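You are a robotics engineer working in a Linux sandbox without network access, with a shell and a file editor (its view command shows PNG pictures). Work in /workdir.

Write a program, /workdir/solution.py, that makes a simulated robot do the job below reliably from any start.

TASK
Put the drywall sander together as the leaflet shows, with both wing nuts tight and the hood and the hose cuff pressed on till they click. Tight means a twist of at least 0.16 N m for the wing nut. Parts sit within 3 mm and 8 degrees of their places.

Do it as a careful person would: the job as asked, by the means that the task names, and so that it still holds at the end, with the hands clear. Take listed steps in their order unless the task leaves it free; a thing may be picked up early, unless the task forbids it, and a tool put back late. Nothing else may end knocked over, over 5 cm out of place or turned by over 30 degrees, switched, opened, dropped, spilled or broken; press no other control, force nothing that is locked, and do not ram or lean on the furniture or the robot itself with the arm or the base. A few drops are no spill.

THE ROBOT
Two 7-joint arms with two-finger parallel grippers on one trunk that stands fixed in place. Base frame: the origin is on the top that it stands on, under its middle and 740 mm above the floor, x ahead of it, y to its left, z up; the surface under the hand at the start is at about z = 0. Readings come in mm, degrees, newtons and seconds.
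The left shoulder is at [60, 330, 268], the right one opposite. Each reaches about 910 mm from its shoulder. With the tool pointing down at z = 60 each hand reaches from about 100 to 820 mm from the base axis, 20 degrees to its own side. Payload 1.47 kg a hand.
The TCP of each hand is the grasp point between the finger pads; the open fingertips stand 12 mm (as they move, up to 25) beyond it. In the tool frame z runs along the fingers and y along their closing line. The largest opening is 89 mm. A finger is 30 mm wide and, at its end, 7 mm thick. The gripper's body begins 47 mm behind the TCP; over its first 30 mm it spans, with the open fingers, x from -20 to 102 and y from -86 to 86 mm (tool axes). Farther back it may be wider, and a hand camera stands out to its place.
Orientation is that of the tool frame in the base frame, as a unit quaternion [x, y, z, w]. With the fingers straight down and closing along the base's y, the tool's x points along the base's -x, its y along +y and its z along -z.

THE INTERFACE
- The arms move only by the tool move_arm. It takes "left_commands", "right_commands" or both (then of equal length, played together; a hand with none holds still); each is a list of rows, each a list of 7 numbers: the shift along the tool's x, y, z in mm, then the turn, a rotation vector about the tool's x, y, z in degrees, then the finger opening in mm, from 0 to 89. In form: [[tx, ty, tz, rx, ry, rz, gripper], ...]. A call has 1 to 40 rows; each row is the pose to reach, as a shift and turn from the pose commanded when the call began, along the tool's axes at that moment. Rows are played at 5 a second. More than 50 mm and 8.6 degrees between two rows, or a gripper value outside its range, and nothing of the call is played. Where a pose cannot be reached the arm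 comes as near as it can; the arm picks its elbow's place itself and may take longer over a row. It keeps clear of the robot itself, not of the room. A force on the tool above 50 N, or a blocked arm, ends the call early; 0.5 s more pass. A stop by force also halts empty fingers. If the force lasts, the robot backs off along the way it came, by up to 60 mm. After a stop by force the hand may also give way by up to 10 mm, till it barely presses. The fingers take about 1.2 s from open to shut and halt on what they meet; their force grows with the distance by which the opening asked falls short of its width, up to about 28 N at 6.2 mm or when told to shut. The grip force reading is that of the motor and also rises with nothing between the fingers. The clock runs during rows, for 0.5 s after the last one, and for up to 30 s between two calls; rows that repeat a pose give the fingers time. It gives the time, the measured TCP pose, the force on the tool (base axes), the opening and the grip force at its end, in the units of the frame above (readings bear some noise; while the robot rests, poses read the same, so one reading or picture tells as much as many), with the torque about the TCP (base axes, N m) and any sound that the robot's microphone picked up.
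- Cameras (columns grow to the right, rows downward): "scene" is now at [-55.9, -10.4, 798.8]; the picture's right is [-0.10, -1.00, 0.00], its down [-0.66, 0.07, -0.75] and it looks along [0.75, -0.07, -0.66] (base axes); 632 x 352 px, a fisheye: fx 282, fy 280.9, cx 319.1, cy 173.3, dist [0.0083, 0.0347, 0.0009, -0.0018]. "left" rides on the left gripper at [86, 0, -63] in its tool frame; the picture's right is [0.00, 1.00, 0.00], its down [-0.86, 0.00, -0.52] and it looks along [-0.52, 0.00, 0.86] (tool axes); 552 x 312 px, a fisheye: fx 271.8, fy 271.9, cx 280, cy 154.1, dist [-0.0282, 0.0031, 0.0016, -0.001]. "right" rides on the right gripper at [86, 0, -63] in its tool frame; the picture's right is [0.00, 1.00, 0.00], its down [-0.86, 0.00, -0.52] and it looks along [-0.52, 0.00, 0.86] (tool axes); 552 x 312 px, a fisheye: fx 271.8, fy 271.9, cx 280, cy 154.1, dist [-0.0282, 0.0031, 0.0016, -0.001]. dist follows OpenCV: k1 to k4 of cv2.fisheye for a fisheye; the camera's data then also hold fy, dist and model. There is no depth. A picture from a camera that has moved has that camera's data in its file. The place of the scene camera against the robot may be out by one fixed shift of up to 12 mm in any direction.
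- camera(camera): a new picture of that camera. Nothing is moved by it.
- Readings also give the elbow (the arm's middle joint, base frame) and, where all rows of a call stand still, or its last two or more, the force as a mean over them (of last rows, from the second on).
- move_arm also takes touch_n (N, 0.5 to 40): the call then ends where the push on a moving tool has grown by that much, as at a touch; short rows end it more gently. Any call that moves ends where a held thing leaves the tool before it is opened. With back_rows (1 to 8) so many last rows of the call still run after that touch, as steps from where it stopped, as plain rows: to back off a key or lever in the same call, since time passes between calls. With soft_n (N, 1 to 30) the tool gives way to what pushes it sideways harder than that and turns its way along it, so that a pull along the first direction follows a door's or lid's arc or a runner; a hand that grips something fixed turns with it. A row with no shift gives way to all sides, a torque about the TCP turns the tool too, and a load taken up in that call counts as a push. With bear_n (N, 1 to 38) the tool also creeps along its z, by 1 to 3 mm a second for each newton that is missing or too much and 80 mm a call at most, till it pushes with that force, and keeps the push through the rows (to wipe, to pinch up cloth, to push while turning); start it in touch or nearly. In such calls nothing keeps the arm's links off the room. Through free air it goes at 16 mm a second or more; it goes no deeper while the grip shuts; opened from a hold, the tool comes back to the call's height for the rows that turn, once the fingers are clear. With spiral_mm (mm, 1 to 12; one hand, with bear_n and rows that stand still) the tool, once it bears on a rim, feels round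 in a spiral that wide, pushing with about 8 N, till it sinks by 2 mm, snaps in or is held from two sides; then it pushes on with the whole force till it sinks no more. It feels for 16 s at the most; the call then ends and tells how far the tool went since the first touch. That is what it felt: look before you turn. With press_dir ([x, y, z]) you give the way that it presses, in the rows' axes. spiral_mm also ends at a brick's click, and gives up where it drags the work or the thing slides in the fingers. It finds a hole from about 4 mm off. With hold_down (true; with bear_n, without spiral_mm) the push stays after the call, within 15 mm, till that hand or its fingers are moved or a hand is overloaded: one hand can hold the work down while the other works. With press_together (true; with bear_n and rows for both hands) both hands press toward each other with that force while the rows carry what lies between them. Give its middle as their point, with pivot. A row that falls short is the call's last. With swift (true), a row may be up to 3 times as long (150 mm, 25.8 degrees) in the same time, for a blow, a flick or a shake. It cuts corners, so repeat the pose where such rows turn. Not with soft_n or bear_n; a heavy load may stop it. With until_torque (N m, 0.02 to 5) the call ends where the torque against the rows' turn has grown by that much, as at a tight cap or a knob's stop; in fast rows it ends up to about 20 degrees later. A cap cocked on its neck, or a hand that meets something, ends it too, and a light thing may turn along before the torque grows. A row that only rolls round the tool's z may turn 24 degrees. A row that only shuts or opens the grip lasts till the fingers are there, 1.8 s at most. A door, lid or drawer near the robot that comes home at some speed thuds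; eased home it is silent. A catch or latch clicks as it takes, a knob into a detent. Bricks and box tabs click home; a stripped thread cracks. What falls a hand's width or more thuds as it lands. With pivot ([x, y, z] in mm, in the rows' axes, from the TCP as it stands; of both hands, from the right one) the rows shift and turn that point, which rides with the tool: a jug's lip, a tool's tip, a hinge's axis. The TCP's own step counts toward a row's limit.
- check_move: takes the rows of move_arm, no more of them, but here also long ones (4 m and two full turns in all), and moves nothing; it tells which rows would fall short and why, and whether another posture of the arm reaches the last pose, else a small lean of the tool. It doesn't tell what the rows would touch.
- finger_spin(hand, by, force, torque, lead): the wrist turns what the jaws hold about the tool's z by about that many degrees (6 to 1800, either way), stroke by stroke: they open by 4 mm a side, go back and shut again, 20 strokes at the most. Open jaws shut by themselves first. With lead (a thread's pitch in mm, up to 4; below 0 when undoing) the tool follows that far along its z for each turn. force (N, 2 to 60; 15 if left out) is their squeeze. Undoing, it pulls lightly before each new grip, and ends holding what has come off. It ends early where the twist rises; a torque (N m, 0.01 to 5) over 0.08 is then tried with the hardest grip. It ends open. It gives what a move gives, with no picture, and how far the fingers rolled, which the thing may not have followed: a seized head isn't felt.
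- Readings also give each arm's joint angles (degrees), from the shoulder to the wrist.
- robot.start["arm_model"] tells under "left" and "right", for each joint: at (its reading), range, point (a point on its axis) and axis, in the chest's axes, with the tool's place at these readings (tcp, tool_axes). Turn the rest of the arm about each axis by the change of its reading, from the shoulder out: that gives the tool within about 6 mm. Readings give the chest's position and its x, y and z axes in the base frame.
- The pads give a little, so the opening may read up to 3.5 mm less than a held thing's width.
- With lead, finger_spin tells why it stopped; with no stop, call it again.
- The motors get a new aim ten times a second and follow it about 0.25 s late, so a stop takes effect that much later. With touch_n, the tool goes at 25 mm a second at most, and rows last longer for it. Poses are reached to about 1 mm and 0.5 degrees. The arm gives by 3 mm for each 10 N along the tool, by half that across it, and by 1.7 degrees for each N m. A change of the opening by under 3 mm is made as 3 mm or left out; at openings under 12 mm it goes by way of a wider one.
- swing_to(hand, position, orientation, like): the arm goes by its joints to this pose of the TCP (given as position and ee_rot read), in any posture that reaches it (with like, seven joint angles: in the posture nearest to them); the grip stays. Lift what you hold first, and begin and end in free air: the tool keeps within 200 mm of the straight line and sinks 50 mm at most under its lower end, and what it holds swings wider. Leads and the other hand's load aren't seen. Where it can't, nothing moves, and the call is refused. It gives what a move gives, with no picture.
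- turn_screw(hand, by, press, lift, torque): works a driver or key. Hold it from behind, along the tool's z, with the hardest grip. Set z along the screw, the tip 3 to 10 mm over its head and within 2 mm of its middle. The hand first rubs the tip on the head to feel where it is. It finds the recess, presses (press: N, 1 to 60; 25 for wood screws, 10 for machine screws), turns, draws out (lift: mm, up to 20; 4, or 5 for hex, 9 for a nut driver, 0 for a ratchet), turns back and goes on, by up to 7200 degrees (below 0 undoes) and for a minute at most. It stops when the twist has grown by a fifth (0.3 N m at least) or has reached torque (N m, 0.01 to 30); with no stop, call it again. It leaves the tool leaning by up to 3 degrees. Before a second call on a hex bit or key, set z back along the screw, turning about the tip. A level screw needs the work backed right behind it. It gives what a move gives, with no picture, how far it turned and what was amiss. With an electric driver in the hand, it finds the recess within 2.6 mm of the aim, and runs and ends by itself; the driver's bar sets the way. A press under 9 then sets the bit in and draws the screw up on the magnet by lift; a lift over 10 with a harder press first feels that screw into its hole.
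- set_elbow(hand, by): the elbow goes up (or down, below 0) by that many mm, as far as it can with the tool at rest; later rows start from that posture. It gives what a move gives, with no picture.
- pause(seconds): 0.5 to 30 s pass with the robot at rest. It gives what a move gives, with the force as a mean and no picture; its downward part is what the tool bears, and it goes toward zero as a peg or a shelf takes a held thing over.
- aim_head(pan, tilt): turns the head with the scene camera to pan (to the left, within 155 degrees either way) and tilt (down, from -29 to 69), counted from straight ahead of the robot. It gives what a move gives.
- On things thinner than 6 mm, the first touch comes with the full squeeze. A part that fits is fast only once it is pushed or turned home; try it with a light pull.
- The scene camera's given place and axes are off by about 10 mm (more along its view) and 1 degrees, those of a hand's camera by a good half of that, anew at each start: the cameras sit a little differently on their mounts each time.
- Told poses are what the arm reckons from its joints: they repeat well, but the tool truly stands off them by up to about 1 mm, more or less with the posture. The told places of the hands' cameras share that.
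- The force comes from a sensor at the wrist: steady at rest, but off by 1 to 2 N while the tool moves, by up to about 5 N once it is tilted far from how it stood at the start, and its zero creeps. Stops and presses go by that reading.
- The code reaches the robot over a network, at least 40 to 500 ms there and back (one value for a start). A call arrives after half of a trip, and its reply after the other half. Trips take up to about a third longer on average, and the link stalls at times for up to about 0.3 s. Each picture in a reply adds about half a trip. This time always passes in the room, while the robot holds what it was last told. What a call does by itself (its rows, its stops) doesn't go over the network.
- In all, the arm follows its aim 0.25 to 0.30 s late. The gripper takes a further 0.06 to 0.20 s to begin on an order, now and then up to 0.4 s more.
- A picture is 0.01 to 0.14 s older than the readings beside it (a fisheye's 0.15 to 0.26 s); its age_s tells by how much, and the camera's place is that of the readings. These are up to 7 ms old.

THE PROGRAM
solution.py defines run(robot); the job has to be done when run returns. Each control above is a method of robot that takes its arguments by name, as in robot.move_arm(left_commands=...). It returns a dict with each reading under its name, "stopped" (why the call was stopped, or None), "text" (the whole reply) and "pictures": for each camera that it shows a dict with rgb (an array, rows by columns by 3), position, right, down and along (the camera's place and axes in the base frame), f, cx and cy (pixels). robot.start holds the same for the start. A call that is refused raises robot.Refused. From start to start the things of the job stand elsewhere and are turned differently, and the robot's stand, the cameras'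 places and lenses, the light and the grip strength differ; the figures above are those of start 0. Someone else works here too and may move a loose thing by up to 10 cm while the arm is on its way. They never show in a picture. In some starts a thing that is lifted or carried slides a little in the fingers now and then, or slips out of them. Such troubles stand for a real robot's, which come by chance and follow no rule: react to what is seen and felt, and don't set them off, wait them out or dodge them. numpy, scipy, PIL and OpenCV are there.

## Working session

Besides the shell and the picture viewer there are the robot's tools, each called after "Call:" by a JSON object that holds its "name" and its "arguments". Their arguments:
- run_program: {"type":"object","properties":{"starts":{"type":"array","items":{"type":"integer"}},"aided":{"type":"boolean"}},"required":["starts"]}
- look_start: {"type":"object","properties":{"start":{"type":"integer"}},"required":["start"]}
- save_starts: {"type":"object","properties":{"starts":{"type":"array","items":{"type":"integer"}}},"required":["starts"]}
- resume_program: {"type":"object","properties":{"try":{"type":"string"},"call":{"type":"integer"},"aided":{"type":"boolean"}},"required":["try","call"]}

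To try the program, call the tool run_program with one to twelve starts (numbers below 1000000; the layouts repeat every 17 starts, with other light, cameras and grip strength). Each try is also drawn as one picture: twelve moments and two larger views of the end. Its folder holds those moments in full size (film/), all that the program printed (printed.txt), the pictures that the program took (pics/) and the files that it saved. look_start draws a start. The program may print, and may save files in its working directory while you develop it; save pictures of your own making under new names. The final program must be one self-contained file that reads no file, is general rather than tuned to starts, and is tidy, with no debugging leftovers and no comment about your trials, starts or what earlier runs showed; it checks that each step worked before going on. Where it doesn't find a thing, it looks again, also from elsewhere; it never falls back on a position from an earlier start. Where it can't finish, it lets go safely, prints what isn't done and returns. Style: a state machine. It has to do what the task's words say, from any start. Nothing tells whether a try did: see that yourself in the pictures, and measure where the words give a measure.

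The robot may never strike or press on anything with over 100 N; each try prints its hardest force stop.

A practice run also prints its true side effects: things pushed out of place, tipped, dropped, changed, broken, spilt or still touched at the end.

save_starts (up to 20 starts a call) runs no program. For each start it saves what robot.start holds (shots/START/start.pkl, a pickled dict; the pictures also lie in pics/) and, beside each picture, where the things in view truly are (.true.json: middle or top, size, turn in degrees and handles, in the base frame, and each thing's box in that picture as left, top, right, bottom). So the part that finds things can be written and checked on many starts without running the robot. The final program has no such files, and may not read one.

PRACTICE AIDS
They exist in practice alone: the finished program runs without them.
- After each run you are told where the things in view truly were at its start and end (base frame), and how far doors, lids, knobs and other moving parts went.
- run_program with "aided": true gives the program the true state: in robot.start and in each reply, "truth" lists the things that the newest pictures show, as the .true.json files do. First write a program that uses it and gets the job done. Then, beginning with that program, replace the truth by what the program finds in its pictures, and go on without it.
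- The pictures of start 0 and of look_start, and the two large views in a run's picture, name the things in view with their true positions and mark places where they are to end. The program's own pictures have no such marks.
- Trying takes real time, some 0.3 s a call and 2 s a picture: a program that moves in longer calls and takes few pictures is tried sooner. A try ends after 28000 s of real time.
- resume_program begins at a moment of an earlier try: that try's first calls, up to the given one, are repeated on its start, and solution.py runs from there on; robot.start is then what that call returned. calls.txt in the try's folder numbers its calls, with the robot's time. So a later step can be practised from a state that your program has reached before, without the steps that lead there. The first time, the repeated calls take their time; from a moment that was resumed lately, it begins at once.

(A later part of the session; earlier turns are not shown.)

```bash
cd /workdir; cat src/10_geometry.py src/20_parts.py
```

```text
"""Assembles the drywall sander as its leaflet shows.

Order of work: clamp bars, wing nuts, dust grid, hood, suction ring, hose cuff.
Parts are found by fitting their outlines to the hand cameras' pictures, stood
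upright where they lie on their side, and fitted by feel. Lengths are in mm,
angles in degrees, and a pose is a 4 x 4 matrix in the base frame.
"""
import collections
import contextlib
import enum
import itertools
import time

import cv2
import numpy as np
from scipy.optimize import least_squares, minimize
from scipy.spatial.transform import Rotation

UP = np.array([0.0, 0.0, 1.0])


class Setback(Exception):
    """A step did not work out; the state machine looks again and retries."""


class Blocked(Setback):
    """An arm found no way to a pose."""


# ---------------------------------------------------------------- geometry

def pose(turn=None, at=(0, 0, 0)):
    out = np.eye(4)
    if turn is not None:
        out[:3, :3] = turn
    out[:3, 3] = at
    return out


def shift(x=0.0, y=0.0, z=0.0):
    return pose(None, (x, y, z))


def spin(x=0.0, y=0.0, z=0.0):
    return pose(Rotation.from_rotvec([x, y, z], degrees=True).as_matrix())


def inverse(T):
    return pose(T[:3, :3].T, -T[:3, :3].T @ T[:3, 3])


def apply(T, points):
    """Points given in a pose's frame (or in each of many), in the base frame."""
    points = np.asarray(points, float)
    if T.ndim == 2:
        return points @ T[:3, :3].T + T[:3, 3]
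    return points @ np.swapaxes(T[..., :3, :3], -1, -2) + T[..., None, :3, 3]


def turn_vector(T):
    return Rotation.from_matrix(T[..., :3, :3]).as_rotvec(degrees=True)


def gap(A, B):
    """Distance and angle between two poses."""
    step = inverse(A) @ B
    return np.linalg.norm(step[:3, 3]), np.linalg.norm(turn_vector(step))


def angle_between(a, b):
    cosine = np.dot(a, b) / np.linalg.norm(a) / np.linalg.norm(b)
    return np.degrees(np.arccos(np.clip(cosine, -1, 1)))


def heading(vector):
    return np.degrees(np.arctan2(vector[1], vector[0]))


def wrap(angle, period=360.0):
    return (angle + period / 2) % period - period / 2


def lean_of(axis):
    """The turn vector that takes the vertical to this axis."""
    across = np.cross(UP, axis)
    size = np.linalg.norm(across)
    return across / size * angle_between(UP, axis) if size > 1e-9 else np.zeros(3)


def about(point, turn):
    return shift(*point) @ turn @ shift(*-np.asarray(point, float))


FINGERS_DOWN = spin(y=180)


def tool_pose(at, yaw, pitch=0.0):
    """Fingers down, the camera looking towards yaw; a pitch below 0 lifts the camera."""
    return shift(*at) @ spin(z=yaw) @ spin(y=-pitch) @ FINGERS_DOWN


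def tool_angles(T):
    """A tool's orientation as its lean off the vertical and the yaw that is left."""
    lean = lean_of(-T[:3, 2])
    return lean, heading(-(spin(*-lean) @ T)[:3, 0])


def tool_line(A, B, extra_yaw=0.0, step=40.0, turn=8.0):
    """Evenly spaced tool poses from A (left out) to B."""
    (lean_a, yaw_a), (lean_b, yaw_b) = tool_angles(A), tool_angles(B)
    yaw = wrap(yaw_b - yaw_a) + extra_yaw
    sweep = np.hypot(yaw, np.linalg.norm(lean_b - lean_a))
    count = int(np.ceil(max(np.linalg.norm(B[:3, 3] - A[:3, 3]) / step, sweep / turn, 1)))
    while True:
        part = np.linspace(0, 1, count + 1)[:, None]
        turns = (Rotation.from_rotvec(lean_a + part * (lean_b - lean_a), degrees=True)
                 * Rotation.from_rotvec((yaw_a + part * yaw) * UP, degrees=True))
        if np.degrees((turns[:-1].inv() * turns[1:]).magnitude().max()) <= turn + 0.01:
            break
        count += 1
    line = np.tile(np.eye(4), (count + 1, 1, 1))
    line[:, :3, :3] = turns.as_matrix() @ FINGERS_DOWN[:3, :3]
    line[:, :3, 3] = A[:3, 3] + part * (B[:3, 3] - A[:3, 3])
    return list(line[1:])


def raised(T, height):
    return shift(z=max(height - T[2, 3], 0)) @ T


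def backed(T, height):
    """A tool pose drawn back along its own axis, about up to a height."""
    return T @ shift(z=-max(height - T[2, 3], 0) / max(-T[2, 2], 0.7))


def polyline(start, corners):
    return [T for A, B in zip([start, *corners], corners) if not np.allclose(A, B) for T in tool_line(A, B)]


class Solid:
    """A convex piece: its corners, and the box or upright cylinder round them, with its edges rounded off."""

    def __init__(self, corners, cylinder=False, rounding=0.0):
        self.corners = np.array(corners, float)
        low, high = self.corners.min(0), self.corners.max(0)
        self.middle, self.half = (low + high) / 2, (high - low) / 2
        self.cylinder, self.rounding = cylinder, rounding

    def distance(self, points):
        offset = np.abs(points - self.middle)
        if self.cylinder:
            radial = np.hypot(offset[..., 0], offset[..., 1]) - self.half[0]
            beyond = np.stack([radial, offset[..., 2] - self.half[2]], -1) + self.rounding
        else:
            beyond = offset - self.half + self.rounding
        return np.linalg.norm(np.maximum(beyond, 0), axis=-1) + np.minimum(beyond.max(-1), 0) - self.rounding


def box(x, y, z):
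    return Solid(list(itertools.product(x, y, z)))


def rounded_box(x, y, z, radius):
    cores = np.array(list(itertools.product(*[(low + radius, high - radius) for low, high in (x, y, z)])))
    ways = np.array([way for way in itertools.product((-1, 0, 1), repeat=3) if any(way)])
    ways = radius * ways / np.linalg.norm(ways, axis=1, keepdims=True)
    return Solid((cores[:, None] + ways).reshape(-1, 3), rounding=radius)


def drum(profile, x=0.0, rounding=0.0):
    """A round piece from (height, radius) pairs."""
    angles = np.linspace(0, 2 * np.pi, 24, endpoint=False)
    corners = [(x + r * np.cos(a), r * np.sin(a), z) for z, r in profile for a in angles]
    return Solid(corners, cylinder=True, rounding=rounding)


def outline_of(half, count):
    """So many points on each side of a rectangle."""
    x, y = half
    corners = np.array([(x, y, 0), (-x, y, 0), (-x, -y, 0), (x, -y, 0)])
    return np.vstack([np.linspace(a, b, count + 2)[1:-1] for a, b in zip(corners, np.roll(corners, -1, 0))])


def both(size):
    return (-size, size)


# ---------------------------------------------------------------- the parts

PLATE_HALF, PLATE_TOP = (140.0, 45.0), 14.0
STUD_X, STUD_TOP, PORT_X = 120.0, 34.0, 60.0
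PLATE_HOLES = np.array([(x, y, PLATE_TOP) for x in range(-60, 61, 30) for y in both(12)], float)
HALF_TURN, FULL_TURN = range(0, 180, 10), range(0, 360, 12)
BOARD_HALF, BOARD_FLOOR, BOARD_RIM, RIM_WIDTH = (125.0, 120.0), 6.0, 12.0, 5.0


class Shape:
    """A rigid thing as convex solids; upright, its origin lies in the middle of its foot."""

    def __init__(self, name, solids, mask=None, rests=()):
        self.name, self.solids, self.mask, self.rests = name, solids, mask, rests
        self.corners = np.vstack([solid.corners for solid in solids])
        self.middle = (self.corners.min(0) + self.corners.max(0)) / 2
        self.half = self.corners.max(0) - self.middle
        self.radius = np.linalg.norm(self.corners - self.middle, axis=1).max()
        spread = [solid.middle + solid.half * np.array(cell) * ((0.8, 0.8, 1) if solid.cylinder else 1)
                  for solid in solids for cell in itertools.product((-1, 0, 1), repeat=3)]
        self.balls = np.c_[np.array(spread), np.ones(len(spread))]

    def distance(self, points):
        return np.min([solid.distance(points) for solid in self.solids], 0)

    def resting(self, turn, at, ground):
        """The pose in which the shape, turned so, lies on the ground with its middle over a point."""
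        middle = apply(turn, self.middle)
        return shift(at[0] - middle[0], at[1] - middle[1], ground - apply(turn, self.corners)[:, 2].min()) @ turn


def wing(side):
    outline = ((6, 2.5), (16.5, 8.5), (19, 16), (17, 21), (11.5, 21), (6, 12))
    return Solid([(x, side * y, z) for x in both(1.5) for y, z in outline])


def fence(half, width, z):
    """Four walls round a rectangle, on its inside."""
    return ([box((x, x - np.sign(x) * width), both(half[1]), z) for x in both(half[0])]
            + [box(both(half[0]), (y, y - np.sign(y) * width), z) for y in both(half[1])])


PLATE = Shape("plate", [box(*map(both, PLATE_HALF), (0, PLATE_TOP)), *fence((82, 28), 4, (PLATE_TOP, 22))]
              + [drum(((PLATE_TOP, 3), (STUD_TOP, 3)), x=x) for x in both(STUD_X)],
              "untanned", [(spin(), HALF_TURN)])
BAR = Shape("clamp bar", [box(both(13), both(43), (0, 10))], "hood",
            [(spin(), HALF_TURN), (spin(y=90), HALF_TURN)])
NUT = Shape("wing nut", [drum(((0, 7.5), (12, 7.4))), wing(1), wing(-1)], "grey",
            [(spin(), HALF_TURN), (spin(y=123), FULL_TURN)]
            + [(spin(y=90) @ spin(z=roll), FULL_TURN) for roll in (-19, 0, 19)])
GRID = Shape("dust grid", [box(both(77), both(23), (0, 6)), box(both(24), both(4), (6, 21))], "slats",
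             [(spin(), HALF_TURN)])
HOOD = Shape("hood", [box(both(84.7), both(30.8), (0, 27)), drum(((27, 16), (74, 15.5)), x=PORT_X),
                      box((-80, -64), both(10), (27, 61)), box((10, 26), both(10), (27, 61)),
                      rounded_box((-82, 28), both(14), (60, 80), 6)], "hood",
             [(spin(x=roll), FULL_TURN) for roll in (0, 108, -108)])
RING = Shape("suction ring", [drum(((0, 21.5), (18, 21.5)))], "red",
             [(spin(), [0]), (spin(y=90), HALF_TURN)])
CUFF = Shape("hose cuff", [drum(((0, 20), (27.5, 20))), drum(((27.5, 18), (60, 17.8)))], "black",
             [(spin(), [0]), (spin(y=180), [0]), (spin(y=94), FULL_TURN)])
PARTS = (HOOD, CUFF, BAR, BAR, RING, GRID, NUT, NUT)
BOARD = Shape("board", [box(*map(both, BOARD_HALF), (0, BOARD_FLOOR))])
RIM = Shape("rim", fence(BOARD_HALF, RIM_WIDTH, (0, BOARD_RIM)))
LEAFLET_LEAN = 27.0
LEAFLET = Shape("leaflet", [box((0, 140), both(212), (-70, 300))])
ARM_BASE = Shape("arm base", [drum(((0, 64), (14, 64))), drum(((0, 48), (200, 48))),
                              box((-120, 0), both(30), (0, 60))])
GUARD = Shape("space that the robot keeps free round an arm's base",
              [drum(((28, 67.5), (95, 67.5)), x=16, rounding=8), drum(((95, 54), (200, 54)), x=11)])
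OVERHEAD = Shape("space of the panel lift", [box((495, 1500), (0, 1200), (525, 1200))])
COLUMN = Shape("column", [drum(((0, 60), (150, 60))), drum(((150, 45), (900, 45)), x=-15)])


class Thing:
    """A shape at a place (None while it is unknown); a fitted part has its seat in the plate's frame too."""

    def __init__(self, shape, place=None):
        self.shape, self.place, self.seat = shape, place, None

    @property
    def middle(self):
        return apply(self.place, self.shape.middle)

    def distance(self, balls):
        """Least distance of each set of balls from this thing, up to 40."""
        centres, radii = apply(inverse(self.place), balls[..., :3].reshape(-1, 3)), balls[..., 3].ravel()
        near = (np.abs(centres - self.shape.middle) - self.shape.half).max(1) - radii < 40
        distance = np.full(len(radii), 40.0)
        distance[near] = self.shape.distance(centres[near]) - radii[near]
        return distance.reshape(balls.shape[:-1]).min(-1)


class Room:
    """What stands on the table, for keeping clear of it."""

    def __init__(self, shoulders):
        self.things = [Thing(COLUMN, shift()), Thing(OVERHEAD, shift())]
        self.things += [Thing(shape, shift(*at[:2])) for at in shoulders for shape in (ARM_BASE, GUARD)]
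        self.plate = Thing(PLATE)
        self.things += [self.plate, *map(Thing, PARTS)]

    def all(self, shape):
        return [thing for thing in self.things if thing.shape is shape]

    def loose(self):
        return [thing for thing in self.things if thing.shape in PARTS and thing.seat is None]

    def fitted(self):
        return [thing for thing in self.things if thing.seat is not None]

    def seats(self, shape):
        """The poses in the plate's frame that the next part of this shape may take."""
        if shape in (RING, CUFF):
            port = self.all(HOOD)[0].seat @ shift(PORT_X, 0, 27 if shape is RING else 47)
            return [port @ spin(z=yaw) for yaw in range(0, 360, 15)]
        if shape in (GRID, HOOD):
            return [shift(z=PLATE_TOP) @ spin(z=yaw) for yaw in (0, 180)]
        taken = [np.sign(part.seat[0, 3]) for part in self.fitted() if part.shape is shape]
        height, yaws = (PLATE_TOP, (0, 180)) if shape is BAR else (PLATE_TOP + 10, range(0, 360, 20))
        return [shift(x, 0, height) @ spin(z=yaw) for x in both(STUD_X) if np.sign(x) not in taken for yaw in yaws]

    def move_plate(self, place):
        self.plate.place = place
        for part in self.fitted():
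            part.place = place @ part.seat

    def grounded(self, shape, place):
        """A pose set down on the ground, if it is that near to it."""
        corners = apply(place, shape.corners)
        height = (corners[:, 2] - self.ground(corners)).min()
        return shift(z=-height) @ place if -4 < height < 2 else place

    def ground(self, points):
        """Height of the table, a board or the plate under points."""
        points = np.asarray(points, float)
        height = np.zeros(points.shape[:-1])
        for floor in self.all(BOARD) + [self.plate] * (self.plate.place is not None):
            inside = np.all(np.abs(apply(inverse(floor.place), points)[..., :2]) < floor.shape.half[:2], -1)
            height = np.where(inside, PLATE_TOP if floor is self.plate else BOARD_FLOOR, height)
        return height

    def headroom(self, balls):
        """Least height of each set of balls (sets x balls x 4) over the ground."""
        return (balls[..., 2] - balls[..., 3] - self.ground(balls[..., :3])).min(-1)

    def elbowroom(self, balls, without=()):
        """Least distance of each set of balls from the things, up to 40."""
        least = np.full(len(balls), 40.0)
        for thing in self.things:
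            if thing.place is not None and thing.shape is not BOARD and thing not in without:
                least = np.minimum(least, thing.distance(balls))
        return least

    def space_round(self, part):
        return self.elbowroom(np.r_[part.middle, 30][None, None], [part])[0]

    def clearance(self, balls, without=()):
        return np.minimum(self.headroom(balls), self.elbowroom(balls, without))
```

```bash
cd /workdir; cat src/25_vision.py
```

```text
# ---------------------------------------------------------------- seeing

BEHIND_WORK = 70.0


def ramp(value, zero, one):
    return np.clip((value - zero) / (one - zero), 0, 1).astype(np.float32)


def sample(image, pixels):
    pixels = np.asarray(pixels, np.float32)
    return cv2.remap(image, pixels[..., 0], pixels[..., 1], cv2.INTER_LINEAR, borderValue=0)


def soften(image, sigma):
    small = cv2.resize(image, None, fx=1 / 8, fy=1 / 8, interpolation=cv2.INTER_AREA)
    return cv2.resize(cv2.GaussianBlur(small, (0, 0), sigma / 8), image.shape[::-1])


def filled(mask):
    """A mask without its holes."""
    solid = np.zeros(mask.shape, np.uint8)
    rims, _ = cv2.findContours((mask > 0.5).astype(np.uint8), cv2.RETR_EXTERNAL, cv2.CHAIN_APPROX_SIMPLE)
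    cv2.drawContours(solid, [rim for rim in rims if cv2.contourArea(rim) < 0.15 * mask.size], -1, 1, -1)
    return np.maximum(mask, cv2.erode(solid, np.ones((3, 3))))


class Picture:
    """A hand camera's picture, with its geometry and its colour masks."""

    def __init__(self, data, arm):
        self.data, self.arm = data, arm
        self.tool, self.opening = arm.tool, arm.width
        axes = np.array([data["right"], data["down"], data["along"]], float).T
        self.told = inverse(self.tool) @ pose(Rotation.from_matrix(axes).as_matrix(), data["position"])
        self.rgb = np.asarray(data["rgb"], np.float32)
        self.size = self.rgb.shape[1::-1]
        self.lit = cv2.erode((cv2.blur(self.rgb.max(2), (5, 5)) > 6).astype(np.uint8), np.ones((7, 7)))
        self.masks = self.colour_masks()

    def colour_masks(self):
        """Soft masks, judged against the tan of the table so that a colour cast drops out."""
        red, green, blue = np.moveaxis(np.log(cv2.GaussianBlur(self.rgb, (0, 0), 0.7) + 6), 2, 0)
        warmth, redness = red - blue, red - green
        tan = (warmth > 0.25) & (warmth < 0.9) & (redness > 0.1 * warmth) & (redness < 0.6 * warmth) & (green > 4)
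        if tan.sum() < 500:
            tan = self.lit > 0
        warmth, redness = warmth - np.median(warmth[tan]), redness - np.median(redness[tan])
        light = green - np.median(green[tan])
        table = ((np.abs(warmth) < 0.12) & (np.abs(redness) < 0.12) & (self.lit > 0)).astype(np.float32)
        self.light = light - soften(light * table, 40) / (soften(table, 40) + 0.02)
        masks = {"blue": ramp(warmth, -0.8, -1.3), "red": filled(ramp(redness, 0.3, 0.7))}
        plain = (1 - ramp(warmth, -0.8, -1.1)) * (1 - masks["red"]) * self.lit
        black = ramp(self.light, -0.35, -0.6) * ramp(self.light + 2.5 * warmth, -0.7, -1.1)
        masks["black"] = filled(black * plain)
        masks["untanned"] = ramp(warmth, -0.13, -0.31)
        masks["grey"] = masks["untanned"] * plain
        masks["white"] = masks["grey"] * ramp(self.light, -0.45, -0.2)
        masks["slats"] = filled(cv2.morphologyEx(masks["white"], cv2.MORPH_CLOSE, np.ones((3, 3))))
        masks["hood"] = np.maximum(ramp(warmth, -0.7, -1.1), black)
        masks["paper"] = (masks["untanned"] + masks["white"]) / 2
        masks["steel"] = masks["grey"] * ramp(warmth, -0.31, -0.41)
        wood = np.clip(cv2.GaussianBlur(redness, (0, 0), 0.8), -0.03, 0.1)
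        ridges = cv2.morphologyEx(wood, cv2.MORPH_TOPHAT, np.ones((11, 11)))
        masks["rim"] = ramp(ridges, 0.015, 0.06) * (1 - masks["red"])
        grooves = cv2.morphologyEx(self.light, cv2.MORPH_BLACKHAT, np.ones((9, 9)))
        masks["rim face"] = cv2.GaussianBlur(ramp(grooves, 0, 0.8) * masks["rim"], (0, 0), 1.2)
        return masks

    def camera(self, mount=None):
        mount = self.arm.mount if mount is None else mount
        return self.tool @ pose(mount[:3, :3] @ self.told[:3, :3], self.told[:3, 3] + mount[:3, 3])

    @property
    def eye(self):
        return self.camera()[:3, 3]

    def project(self, points, mount=None):
        x, y, z = np.moveaxis(apply(inverse(self.camera(mount)), points), -1, 0)
        off = np.hypot(x, y) + 1e-9
        angle = np.minimum(np.arctan2(off, z), 1.5)
        bent = angle * np.polyval([*self.data["dist"][::-1], 1], angle ** 2) / off
        return np.stack([self.data["cx"] + self.data["f"] * bent * x, self.data["cy"] + self.data["fy"] * bent * y], -1)

    def open_view(self, hidden=()):
        """Where the picture is not covered by the fingers or by the things named."""
        view = self.lit.copy()
        covers = [(self.tool, solid) for solid in finger_solids(self.opening)]
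        for place, solid in covers + [(thing.place, solid) for thing in hidden for solid in thing.shape.solids]:
            corners = apply(place, solid.corners)
            if apply(inverse(self.camera()), corners)[:, 2].max() > 20:
                pixels = self.project(np.vstack([corners, (corners + np.roll(corners, 1, 0)) / 2]))
                cv2.fillConvexPoly(view, cv2.convexHull(pixels.round().astype(np.int32)), 0)
        margin = 5 if self.arm.calibrated else 25
        return cv2.erode(view, np.ones((margin, margin))).astype(np.float32)

    def shows(self, point, margin=20):
        pixel = self.project(point)
        return np.all(pixel > margin) and np.all(pixel < np.array(self.size) - margin)


class Chart:
    """A level plane as a raster, onto which pictures and outlines are cast."""

    def __init__(self, middle, half, scale, yaw=0.0):
        self.frame, self.scale = shift(*middle) @ spin(z=yaw), scale
        self.reach = np.ceil(np.array(half, float) * scale).astype(int)
        self.shape = tuple(2 * self.reach[::-1] + 1)

    def points(self, cells):
        flat = (np.asarray(cells, float) - self.reach) / self.scale
        return apply(self.frame, np.concatenate([flat, np.zeros(flat.shape[:-1] + (1,))], -1))

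    def cells(self, points, eye=None):
        """Where points fall on the chart, straight down or as seen from an eye."""
        local = apply(inverse(self.frame), points)
        if eye is not None:
            eye = apply(inverse(self.frame), eye)
            local = eye + (local - eye) * eye[2] / np.maximum(eye[2] - local[..., 2:], 0.1 * eye[2])
        return local[..., :2] * self.scale + self.reach

    def grid(self):
        return self.points(np.moveaxis(np.indices(self.shape)[::-1], 0, -1))

    def pixels(self, picture):
        return picture.project(self.grid()).astype(np.float32)

    def shadow(self, solids, place, eye=None):
        image = np.zeros(self.shape, np.uint8)
        for solid in solids:
            hull = cv2.convexHull((self.cells(apply(place, solid.corners), eye) * 16).astype(np.int32))
            cv2.fillConvexPoly(image, hull, 1, shift=4)
        return image


def contour(solids, place, picture, spacing):
    """Points on a shape's outline as a picture sees it (in the shape's frame), with outward normals."""
    eye = picture.eye
    corners = [apply(place, solid.corners) for solid in solids]
    along = np.vstack(corners).mean(0) - eye
    along /= np.linalg.norm(along)
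    right = np.cross(picture.camera()[:3, 1], along)
    axes = np.array([right, np.cross(along, right)]) / np.linalg.norm(right)

    def flat(points):
        return (points - eye) @ axes.T / np.maximum((points - eye) @ along, 1)[:, None]

    rims = [points[cv2.convexHull(flat(points).astype(np.float32), returnPoints=False)[:, 0]] for points in corners]
    found, ahead = [], []
    for rim in rims:
        loop = np.vstack([rim, rim[:1]])
        run = np.r_[0, np.cumsum(np.linalg.norm(np.diff(flat(loop), axis=0), axis=1))]
        marks = np.arange(0.3, run[-1] * np.linalg.norm(rim.mean(0) - eye) / spacing)
        marks *= spacing / np.linalg.norm(rim.mean(0) - eye)
        here, next_ = (np.stack([np.interp(marks + d, run, loop[:, k]) for k in range(3)], 1) for d in (0, 1e-4))
        keep = np.ones(len(here), bool)
        for other in rims:
            if other is not rim:
                a = flat(other)
                edge = np.roll(a, -1, 0) - a
                offset = flat(here)[:, None] - a
                side = (edge[:, 0] * offset[..., 1] - edge[:, 1] * offset[..., 0]) / np.linalg.norm(edge, axis=1)
                keep &= side.min(1) < -0.003
        found.append(here[keep])
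        ahead.append(next_[keep])
    found, ahead = np.vstack(found), np.vstack(ahead)
    tangent = picture.project(ahead) - picture.project(found)
    tangent /= np.linalg.norm(tangent, axis=1, keepdims=True) + 1e-12
    return apply(inverse(place), found), np.c_[tangent[:, 1], -tangent[:, 0]]


def edge_search(picture, mask, view, pixels, normals, reach):
    """How far along each normal a thing ends, how clean that edge is (0 to 1), and whether it is in view."""
    def profile(image, steps):
        return sample(image, pixels[:, None] + steps[..., None] * normals[:, None])

    steps = np.arange(-reach - 3, reach + 3.1, 0.5)
    total = np.c_[np.zeros(len(pixels)), np.cumsum(profile(picture.masks[mask], steps), 1)]
    drop = (2 * total[:, 6:-6] - total[:, :-12] - total[:, 12:]) / 6
    places = steps[5:-6] + 0.25
    offset = places[(drop - 0.25 * (places / reach) ** 2).argmax(1)]
    across = np.arange(-2.5, 2.6, 0.5)
    for _ in range(2):
        colours = profile(picture.rgb, offset[:, None] + across)
        inside, outside = colours[:, :2].mean(1, keepdims=True), colours[:, -2:].mean(1, keepdims=True)
        contrast = np.sum((inside - outside) ** 2, -1)
        share = np.sum((colours - outside) * (inside - outside), -1) / (contrast + 1)
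        offset = offset + np.clip(np.sum(np.clip(share[:, 1:-1], 0, 1) - 0.5, 1) / 2, -1, 1)
    ends = offset[:, None] + (-2.5, 2.5)
    inner, outer = profile(picture.masks[mask], ends).T
    visible = profile(view, ends).min(1) > 0.99
    return offset, np.clip(inner - outer, 0, 1) * ramp(contrast[:, 0], 30, 150) * visible, visible


class Sighting:
    """A pose fitted to pictures; `match` is the share of the outline that lies on clean edges."""

    def __init__(self, place, match):
        self.place, self.match = place, match


def refine(shape, place, looks, spread, reaches=(7, 4, 2.5, 2.5), mask=None):
    """Fits a shape's outline to (picture, open view) pairs.

    spread: how far the pose may stray, as x, y, z and three turns in the shape's own axes.
    """
    start = place
    spacing = max(shape.radius / 25, 1.2)

    def posed(x):
        return shift(*x[:3]) @ start @ about(shape.middle, spin(*x[3:6]))

    x, match = np.zeros(6 + len(looks)), 0.0
    weights = 1 / np.r_[spread, np.full(len(looks), 0.3)]
    for reach in reaches:
        edges, good, seen = [], 0, 0
        for index, (picture, view) in enumerate(looks):
            points, normals = contour(shape.solids, posed(x), picture, spacing)
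            if not len(points):
                return Sighting(start, 0.0)
            pixels = picture.project(apply(posed(x), points))
            offset, clean, visible = edge_search(picture, mask or shape.mask, view, pixels, normals, reach)
            edges.append((picture, points, normals, pixels + offset[:, None] * normals, clean * (clean > 0.3)))
            good += np.sum((clean > 0.4) & (np.abs(offset) < 1.2))
            seen += max(visible.sum(), 0.4 * len(points))
        match = good / max(seen, 1)

        def misfit(x):
            place = posed(x)
            return np.concatenate([
                (np.sum((target - picture.project(apply(place, points))) * normals, 1) + x[6 + index]) * clean
                for index, (picture, points, normals, target, clean) in enumerate(edges)])

        for _ in range(3):
            error = misfit(x)
            slope = np.array([misfit(x + 0.01 * unit) - error for unit in np.eye(len(x))]).T / 0.01
            trust = 0.3 / (1 + (error / (0.3 * reach)) ** 2)
            x -= np.linalg.solve(slope.T @ (trust[:, None] * slope) + np.diag(weights ** 2),
                                 slope.T @ (trust * error) + weights ** 2 * x)
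    return Sighting(posed(x), match)


def search(shape, near, reach, ground, looks):
    """Tries a shape in each way of resting and at each yaw round a point; the likeliest poses first."""
    scale = min(40 / shape.radius, 1.6)
    size = 1.5 * shape.radius + 0.6 * shape.corners[:, 2].max() + 8
    middle = (near[0], near[1], ground)
    small, large = Chart(middle, (size, size), scale), Chart(middle, (size + reach, size + reach), scale)
    votes = []
    for picture, view in looks:
        pixels = large.pixels(picture)
        votes.append(sample((2 * picture.masks[shape.mask] - 1) * view, pixels))
    band = np.ones((9, 9), np.uint8)
    found = []
    for rest, yaws in shape.rests:
        tried = []
        for yaw in yaws:
            place = shape.resting(spin(z=yaw) @ rest, near, ground)
            score = 0
            for (picture, _), vote in zip(looks, votes):
                inside = small.shadow(shape.solids, place, picture.eye)
                template = (2.0 * inside - cv2.dilate(inside, band)).astype(np.float32)
                score = score + cv2.matchTemplate(vote, template, cv2.TM_CCORR) / max(np.abs(template).sum(), 1)
            _, best, _, cell = cv2.minMaxLoc(score)
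            tried.append((best, shift(*(np.array(cell) - large.reach + small.reach) / scale) @ place))
        scores = np.array([score for score, _ in tried])
        found += [tried[i] for i in np.flatnonzero(scores >= np.maximum(np.roll(scores, 1), np.roll(scores, -1)))]
    found.sort(key=lambda item: -item[0])
    return [place for score, place in found[:4] if score >= found[0][0] - 0.15 * len(looks)]


def leeway(shape, place, height=0.3, tilt=0.5):
    """The spread for a shape that rests on level ground; a wing nut on its side may also rock."""
    rocking = 10 * UP if shape is NUT and place[2, 2] < 0.7 else 0
    return [20, 20, height, *(15 * np.abs(place[2, :3]) + tilt + rocking)]


def locate(shape, near, reach, ground, looks, guess=None):
    """The best sighting of a shape round a point: resting on the ground, or else propped on something."""
    places = ([] if guess is None else [guess]) + search(shape, near, reach, ground, looks)
    best = max((refine(shape, place, looks, leeway(shape, place)) for place in places), key=lambda s: s.match)
    if best.match < 0.8 and len(looks) > 1 and shape is not PLATE:
        for place in [best.place] + places[:2]:
            propped = refine(shape, place, looks, leeway(shape, place, 5, 12), reaches=(10, 7, 4, 2.5, 2.5))
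            if propped.match > best.match + 0.12:
                best = propped
    return best


def best_looks(pictures, point, radius, hidden, count=2):
    """The pictures that show a place most steeply and most freely, with their open views."""
    disc = point + radius * np.array([(x, y, 0) for x in (-0.7, 0, 0.7) for y in (-0.7, 0, 0.7)])

    def worth(picture):
        sight = picture.eye - point
        return sample(picture.open_view(), picture.project(disc)[None]).mean() ** 2 * sight[2] / (sight @ sight) ** 1.5

    return [(picture, picture.open_view(hidden)) for picture in sorted(pictures, key=worth, reverse=True)[:count]]


def rim_line(inset, count):
    """Points round a board, so far in from its edge."""
    return outline_of(np.array(BOARD_HALF) - inset, count)


def climb(score, place):
    """The level pose near a given one that scores highest, and its score."""
    def posed(x):
        return shift(*x[:2]) @ place @ spin(z=x[2] / 2)

    simplex = np.vstack([np.zeros(3), 2 * np.eye(3)])
    fit = minimize(lambda x: -score(posed(x)), np.zeros(3), method="Nelder-Mead",
                   options={"initial_simplex": simplex, "xatol": 0.05})
    return posed(fit.x), -fit.fun


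def refine_board(place, pictures):
    """A board's pose from the dark upright faces of its rim."""
    outward = np.repeat([(0, 1, 0), (-1, 0, 0), (0, -1, 0), (1, 0, 0)], 30, 0)
    points = np.vstack([rim_line(0, 30), rim_line(RIM_WIDTH, 30)]) + (BOARD_FLOOR + BOARD_RIM) / 2 * UP
    facing = []
    for picture in pictures:
        sight = apply(inverse(place), picture.eye) - points
        front = np.sum(sight * np.vstack([outward, -outward]), 1) / np.linalg.norm(sight, axis=1)
        facing.append(ramp(front, 0.05, 0.3) * sample(picture.open_view(), picture.project(apply(place, points))[None])[0])

    def score(trial):
        return sum(sample(picture.masks["rim face"], picture.project(apply(trial, points))[None])[0] @ weights
                   for picture, weights in zip(pictures, facing)) - 0.02 * np.sum((trial - place)[:2, 3] ** 2)

    return climb(score, place)[0]


class Mosaic(Chart):
    """The table from straight above, pieced together from pictures."""

    def __init__(self, pictures):
        eyes = np.array([picture.eye[:2] for picture in pictures])
        super().__init__((*(eyes.min(0) + eyes.max(0)) / 2, 10), np.ptp(eyes, axis=0) / 2 + 260, 0.6)
        self.pictures, self.maps = pictures, [self.pixels(picture) for picture in pictures]
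        sights = (picture.eye - self.grid() for picture in pictures)
        self.weights = [((sight[..., 2] / np.linalg.norm(sight, axis=-1)) ** 12).astype(np.float32) for sight in sights]

    def blend(self, mask, hidden):
        total, weight = 0, 2e-3
        for picture, pixels, steep in zip(self.pictures, self.maps, self.weights):
            share = steep * sample(picture.open_view(hidden), pixels)
            total, weight = total + share * sample(picture.masks[mask], pixels), weight + share
        return total / weight

    def blobs(self, shape, mask, hidden):
        """Middles and half lengths of the patches of a mask that have about a shape's size."""
        patches = (self.blend(mask, hidden) > 0.45).astype(np.uint8)
        for thing in hidden:
            patches[cv2.dilate(self.shadow(thing.shape.solids, thing.place), np.ones((5, 5))) > 0] = 0
        _, _, stats, centres = cv2.connectedComponentsWithStats(patches)
        share = stats[:, cv2.CC_STAT_AREA] / self.scale ** 2 / (4 * shape.half[0] * shape.half[1])
        middles = self.points(centres)
        return [(middles[i], stats[i, 2:4].max() / self.scale / 2) for i in np.argsort(np.abs(np.log(share)))
                if i and 0.2 < share[i] < 6 and middles[i, 0] > BEHIND_WORK]

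    def find(self, shape, room, hidden):
        """The likeliest pose of a shape among what is not yet accounted for, if there is one."""
        best = Sighting(None, 0.28)
        for mask in {NUT: ("steel", "grey"), PLATE: ("steel",)}.get(shape, (shape.mask,)):
            for near, size in self.blobs(shape, mask, hidden)[:5]:
                looks = best_looks(self.pictures, near, shape.radius, hidden)
                ground = 0 if shape is PLATE else room.ground(near)
                sighting = locate(shape, near, 15 + np.clip(size - shape.half.min(), 0, 90), ground, looks)
                best = max(best, sighting, key=lambda s: s.match)
                if best.match > 0.7:
                    return best.place
        return best.place

    def overlay(self, image, stencil, yaws):
        """Lays weighted points (x, y, weight) over an image where they sum highest: the pose and that sum."""
        points = stencil * (1, 1, 0)
        small = Chart((0, 0, 0), (np.linalg.norm(points, axis=1).max() + 2,) * 2, self.scale)
        image = cv2.GaussianBlur(image, (0, 0), 1.2)
        padded = cv2.copyMakeBorder(image, *[small.reach[0]] * 4, cv2.BORDER_CONSTANT)
        tried = []
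        for yaw in yaws:
            template = np.zeros(small.shape, np.float32)
            cells = small.cells(apply(spin(z=yaw), points)).round().astype(int)
            np.add.at(template, (cells[:, 1], cells[:, 0]), stencil[:, 2])
            _, score, _, cell = cv2.minMaxLoc(cv2.matchTemplate(padded, template, cv2.TM_CCORR))
            tried.append((score, shift(*self.points(cell)[:2]) @ spin(z=yaw)))
        return climb(lambda place: sample(image, self.cells(apply(place, points))[None])[0] @ stencil[:, 2],
                     max(tried, key=lambda item: item[0])[1])

    def find_leaflet(self, hidden):
        """The leaflet by its foot: paper behind a straight edge, bare table before it and beside it."""
        def patch(xs, ys, weight):
            return [(x, y, weight / len(xs) / len(ys)) for x in xs for y in ys]

        along, beyond = range(-204, 205, 6), [side * y for side in both(1) for y in (218, 224, 236, 250)]
        stencil = (patch((3, 7), along, 0.5) + patch((15, 30, 50, 80), along, 0.5)
                   + patch((-3, -7, -15), along, -0.8) + patch((-4, 4, 12), beyond, -0.4))
        foot, score = self.overlay(self.blend("paper", hidden), np.array(stencil), range(-30, 31, 3))
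        return foot @ spin(y=LEAFLET_LEAN) if score > 0.5 else None

    def find_board(self, hidden):
        """A board by the reddish line of its rim."""
        stencil = np.vstack([rim_line(inset, 60) + weight / 240 * UP for inset, weight in ((3, 1), (-9, -0.5), (15, -0.5))])
        place, score = self.overlay(self.blend("rim", hidden), stencil, range(0, 180, 3))
        if score < 0.15:
            return None
        return refine_board(place, [picture for picture, _ in best_looks(self.pictures, place[:3, 3], 150, (), 4)])


def find_holes(picture, plate):
    """Pixels of the plate's ten dark holes, as (hole index, pixel) pairs."""
    chart = Chart(apply(plate, (0, 0, PLATE_TOP)), (99, 51), 3.0, heading(plate[:3, 0]))
    pixels = chart.pixels(picture)
    light, view = sample(picture.light, pixels), sample(picture.open_view(), pixels)
    radius = np.hypot(*np.mgrid[-24:25, -24:25]) / chart.scale
    disc, rim = radius < 4, (radius > 6) & (radius < 7.5)
    darkness = cv2.filter2D(light, -1, rim / rim.sum() - disc / disc.sum()) * (cv2.erode(view, np.ones((41, 41))) > 0.99)
    expected = chart.cells(apply(plate, PLATE_HOLES)).round().astype(int)
    loose = cv2.dilate(darkness, np.ones((13, 13)))
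    reach = 36 if picture.arm.calibrated else 63
    total = sum(loose[v - reach:v + reach + 1, u - reach:u + reach + 1] for u, v in expected)
    offset = np.array(cv2.minMaxLoc(cv2.GaussianBlur(total, (0, 0), 3))[3]) - reach
    holes = []
    for index, (u, v) in enumerate(expected + offset):
        _, best, _, cell = cv2.minMaxLoc(darkness[v - 14:v + 15, u - 14:u + 15])
        u, v = np.array(cell) + (u - 14, v - 14)
        patch = np.exp(light[v - 24:v + 25, u - 24:u + 25])
        if best > 0.3 and patch.shape == disc.shape:
            inside, outside = np.median(patch[disc]), np.median(patch[rim])
            weight = ramp(patch, 0.7 * outside + 0.3 * inside, 0.3 * outside + 0.7 * inside) * (radius < 7)
            if abs(weight.sum() / chart.scale ** 2 / (np.pi * 25) - 1) < 0.25 and weight[rim].mean() < 0.1:
                moments = cv2.moments(weight)
                centre = np.array([moments["m10"], moments["m01"]]) / moments["m00"] + (u - 24, v - 24)
                holes.append((index, picture.project(chart.points(centre))))
    return holes


def fit_holes(pictures, plate, calibrate=False):
    """The plate's pose from its holes, and with `calibrate` the camera's place on the hand too."""
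    seen = [(picture, holes) for picture in pictures for holes in [find_holes(picture, plate)] if len(holes) >= 5]
    fewest = 3 if calibrate else 1
    if len(seen) < fewest:
        return None

    def unpack(x):
        mount = shift(*x[3:6]) @ spin(*x[6:9]) if calibrate else None
        return shift(*x[:2]) @ plate @ spin(z=x[2]), mount

    def misfit(x):
        place, mount = unpack(x)
        errors = [picture.project(apply(place, PLATE_HOLES[[i for i, _ in holes]]), mount) - [p for _, p in holes]
                  for picture, holes in seen]
        return np.r_[np.concatenate(errors).ravel(), x[3:6] / 12, x[6:9] / 1.0]

    while True:
        fit = least_squares(misfit, np.zeros(9 if calibrate else 3), loss="soft_l1", f_scale=0.7)
        errors = [np.sqrt(np.mean(part ** 2))
                  for part in np.split(fit.fun, np.cumsum([2 * len(holes) for _, holes in seen]))[:-1]]
        if max(errors) < 1.5:
            return unpack(fit.x)
        del seen[np.argmax(errors)]
        if len(seen) < fewest:
            return None
```

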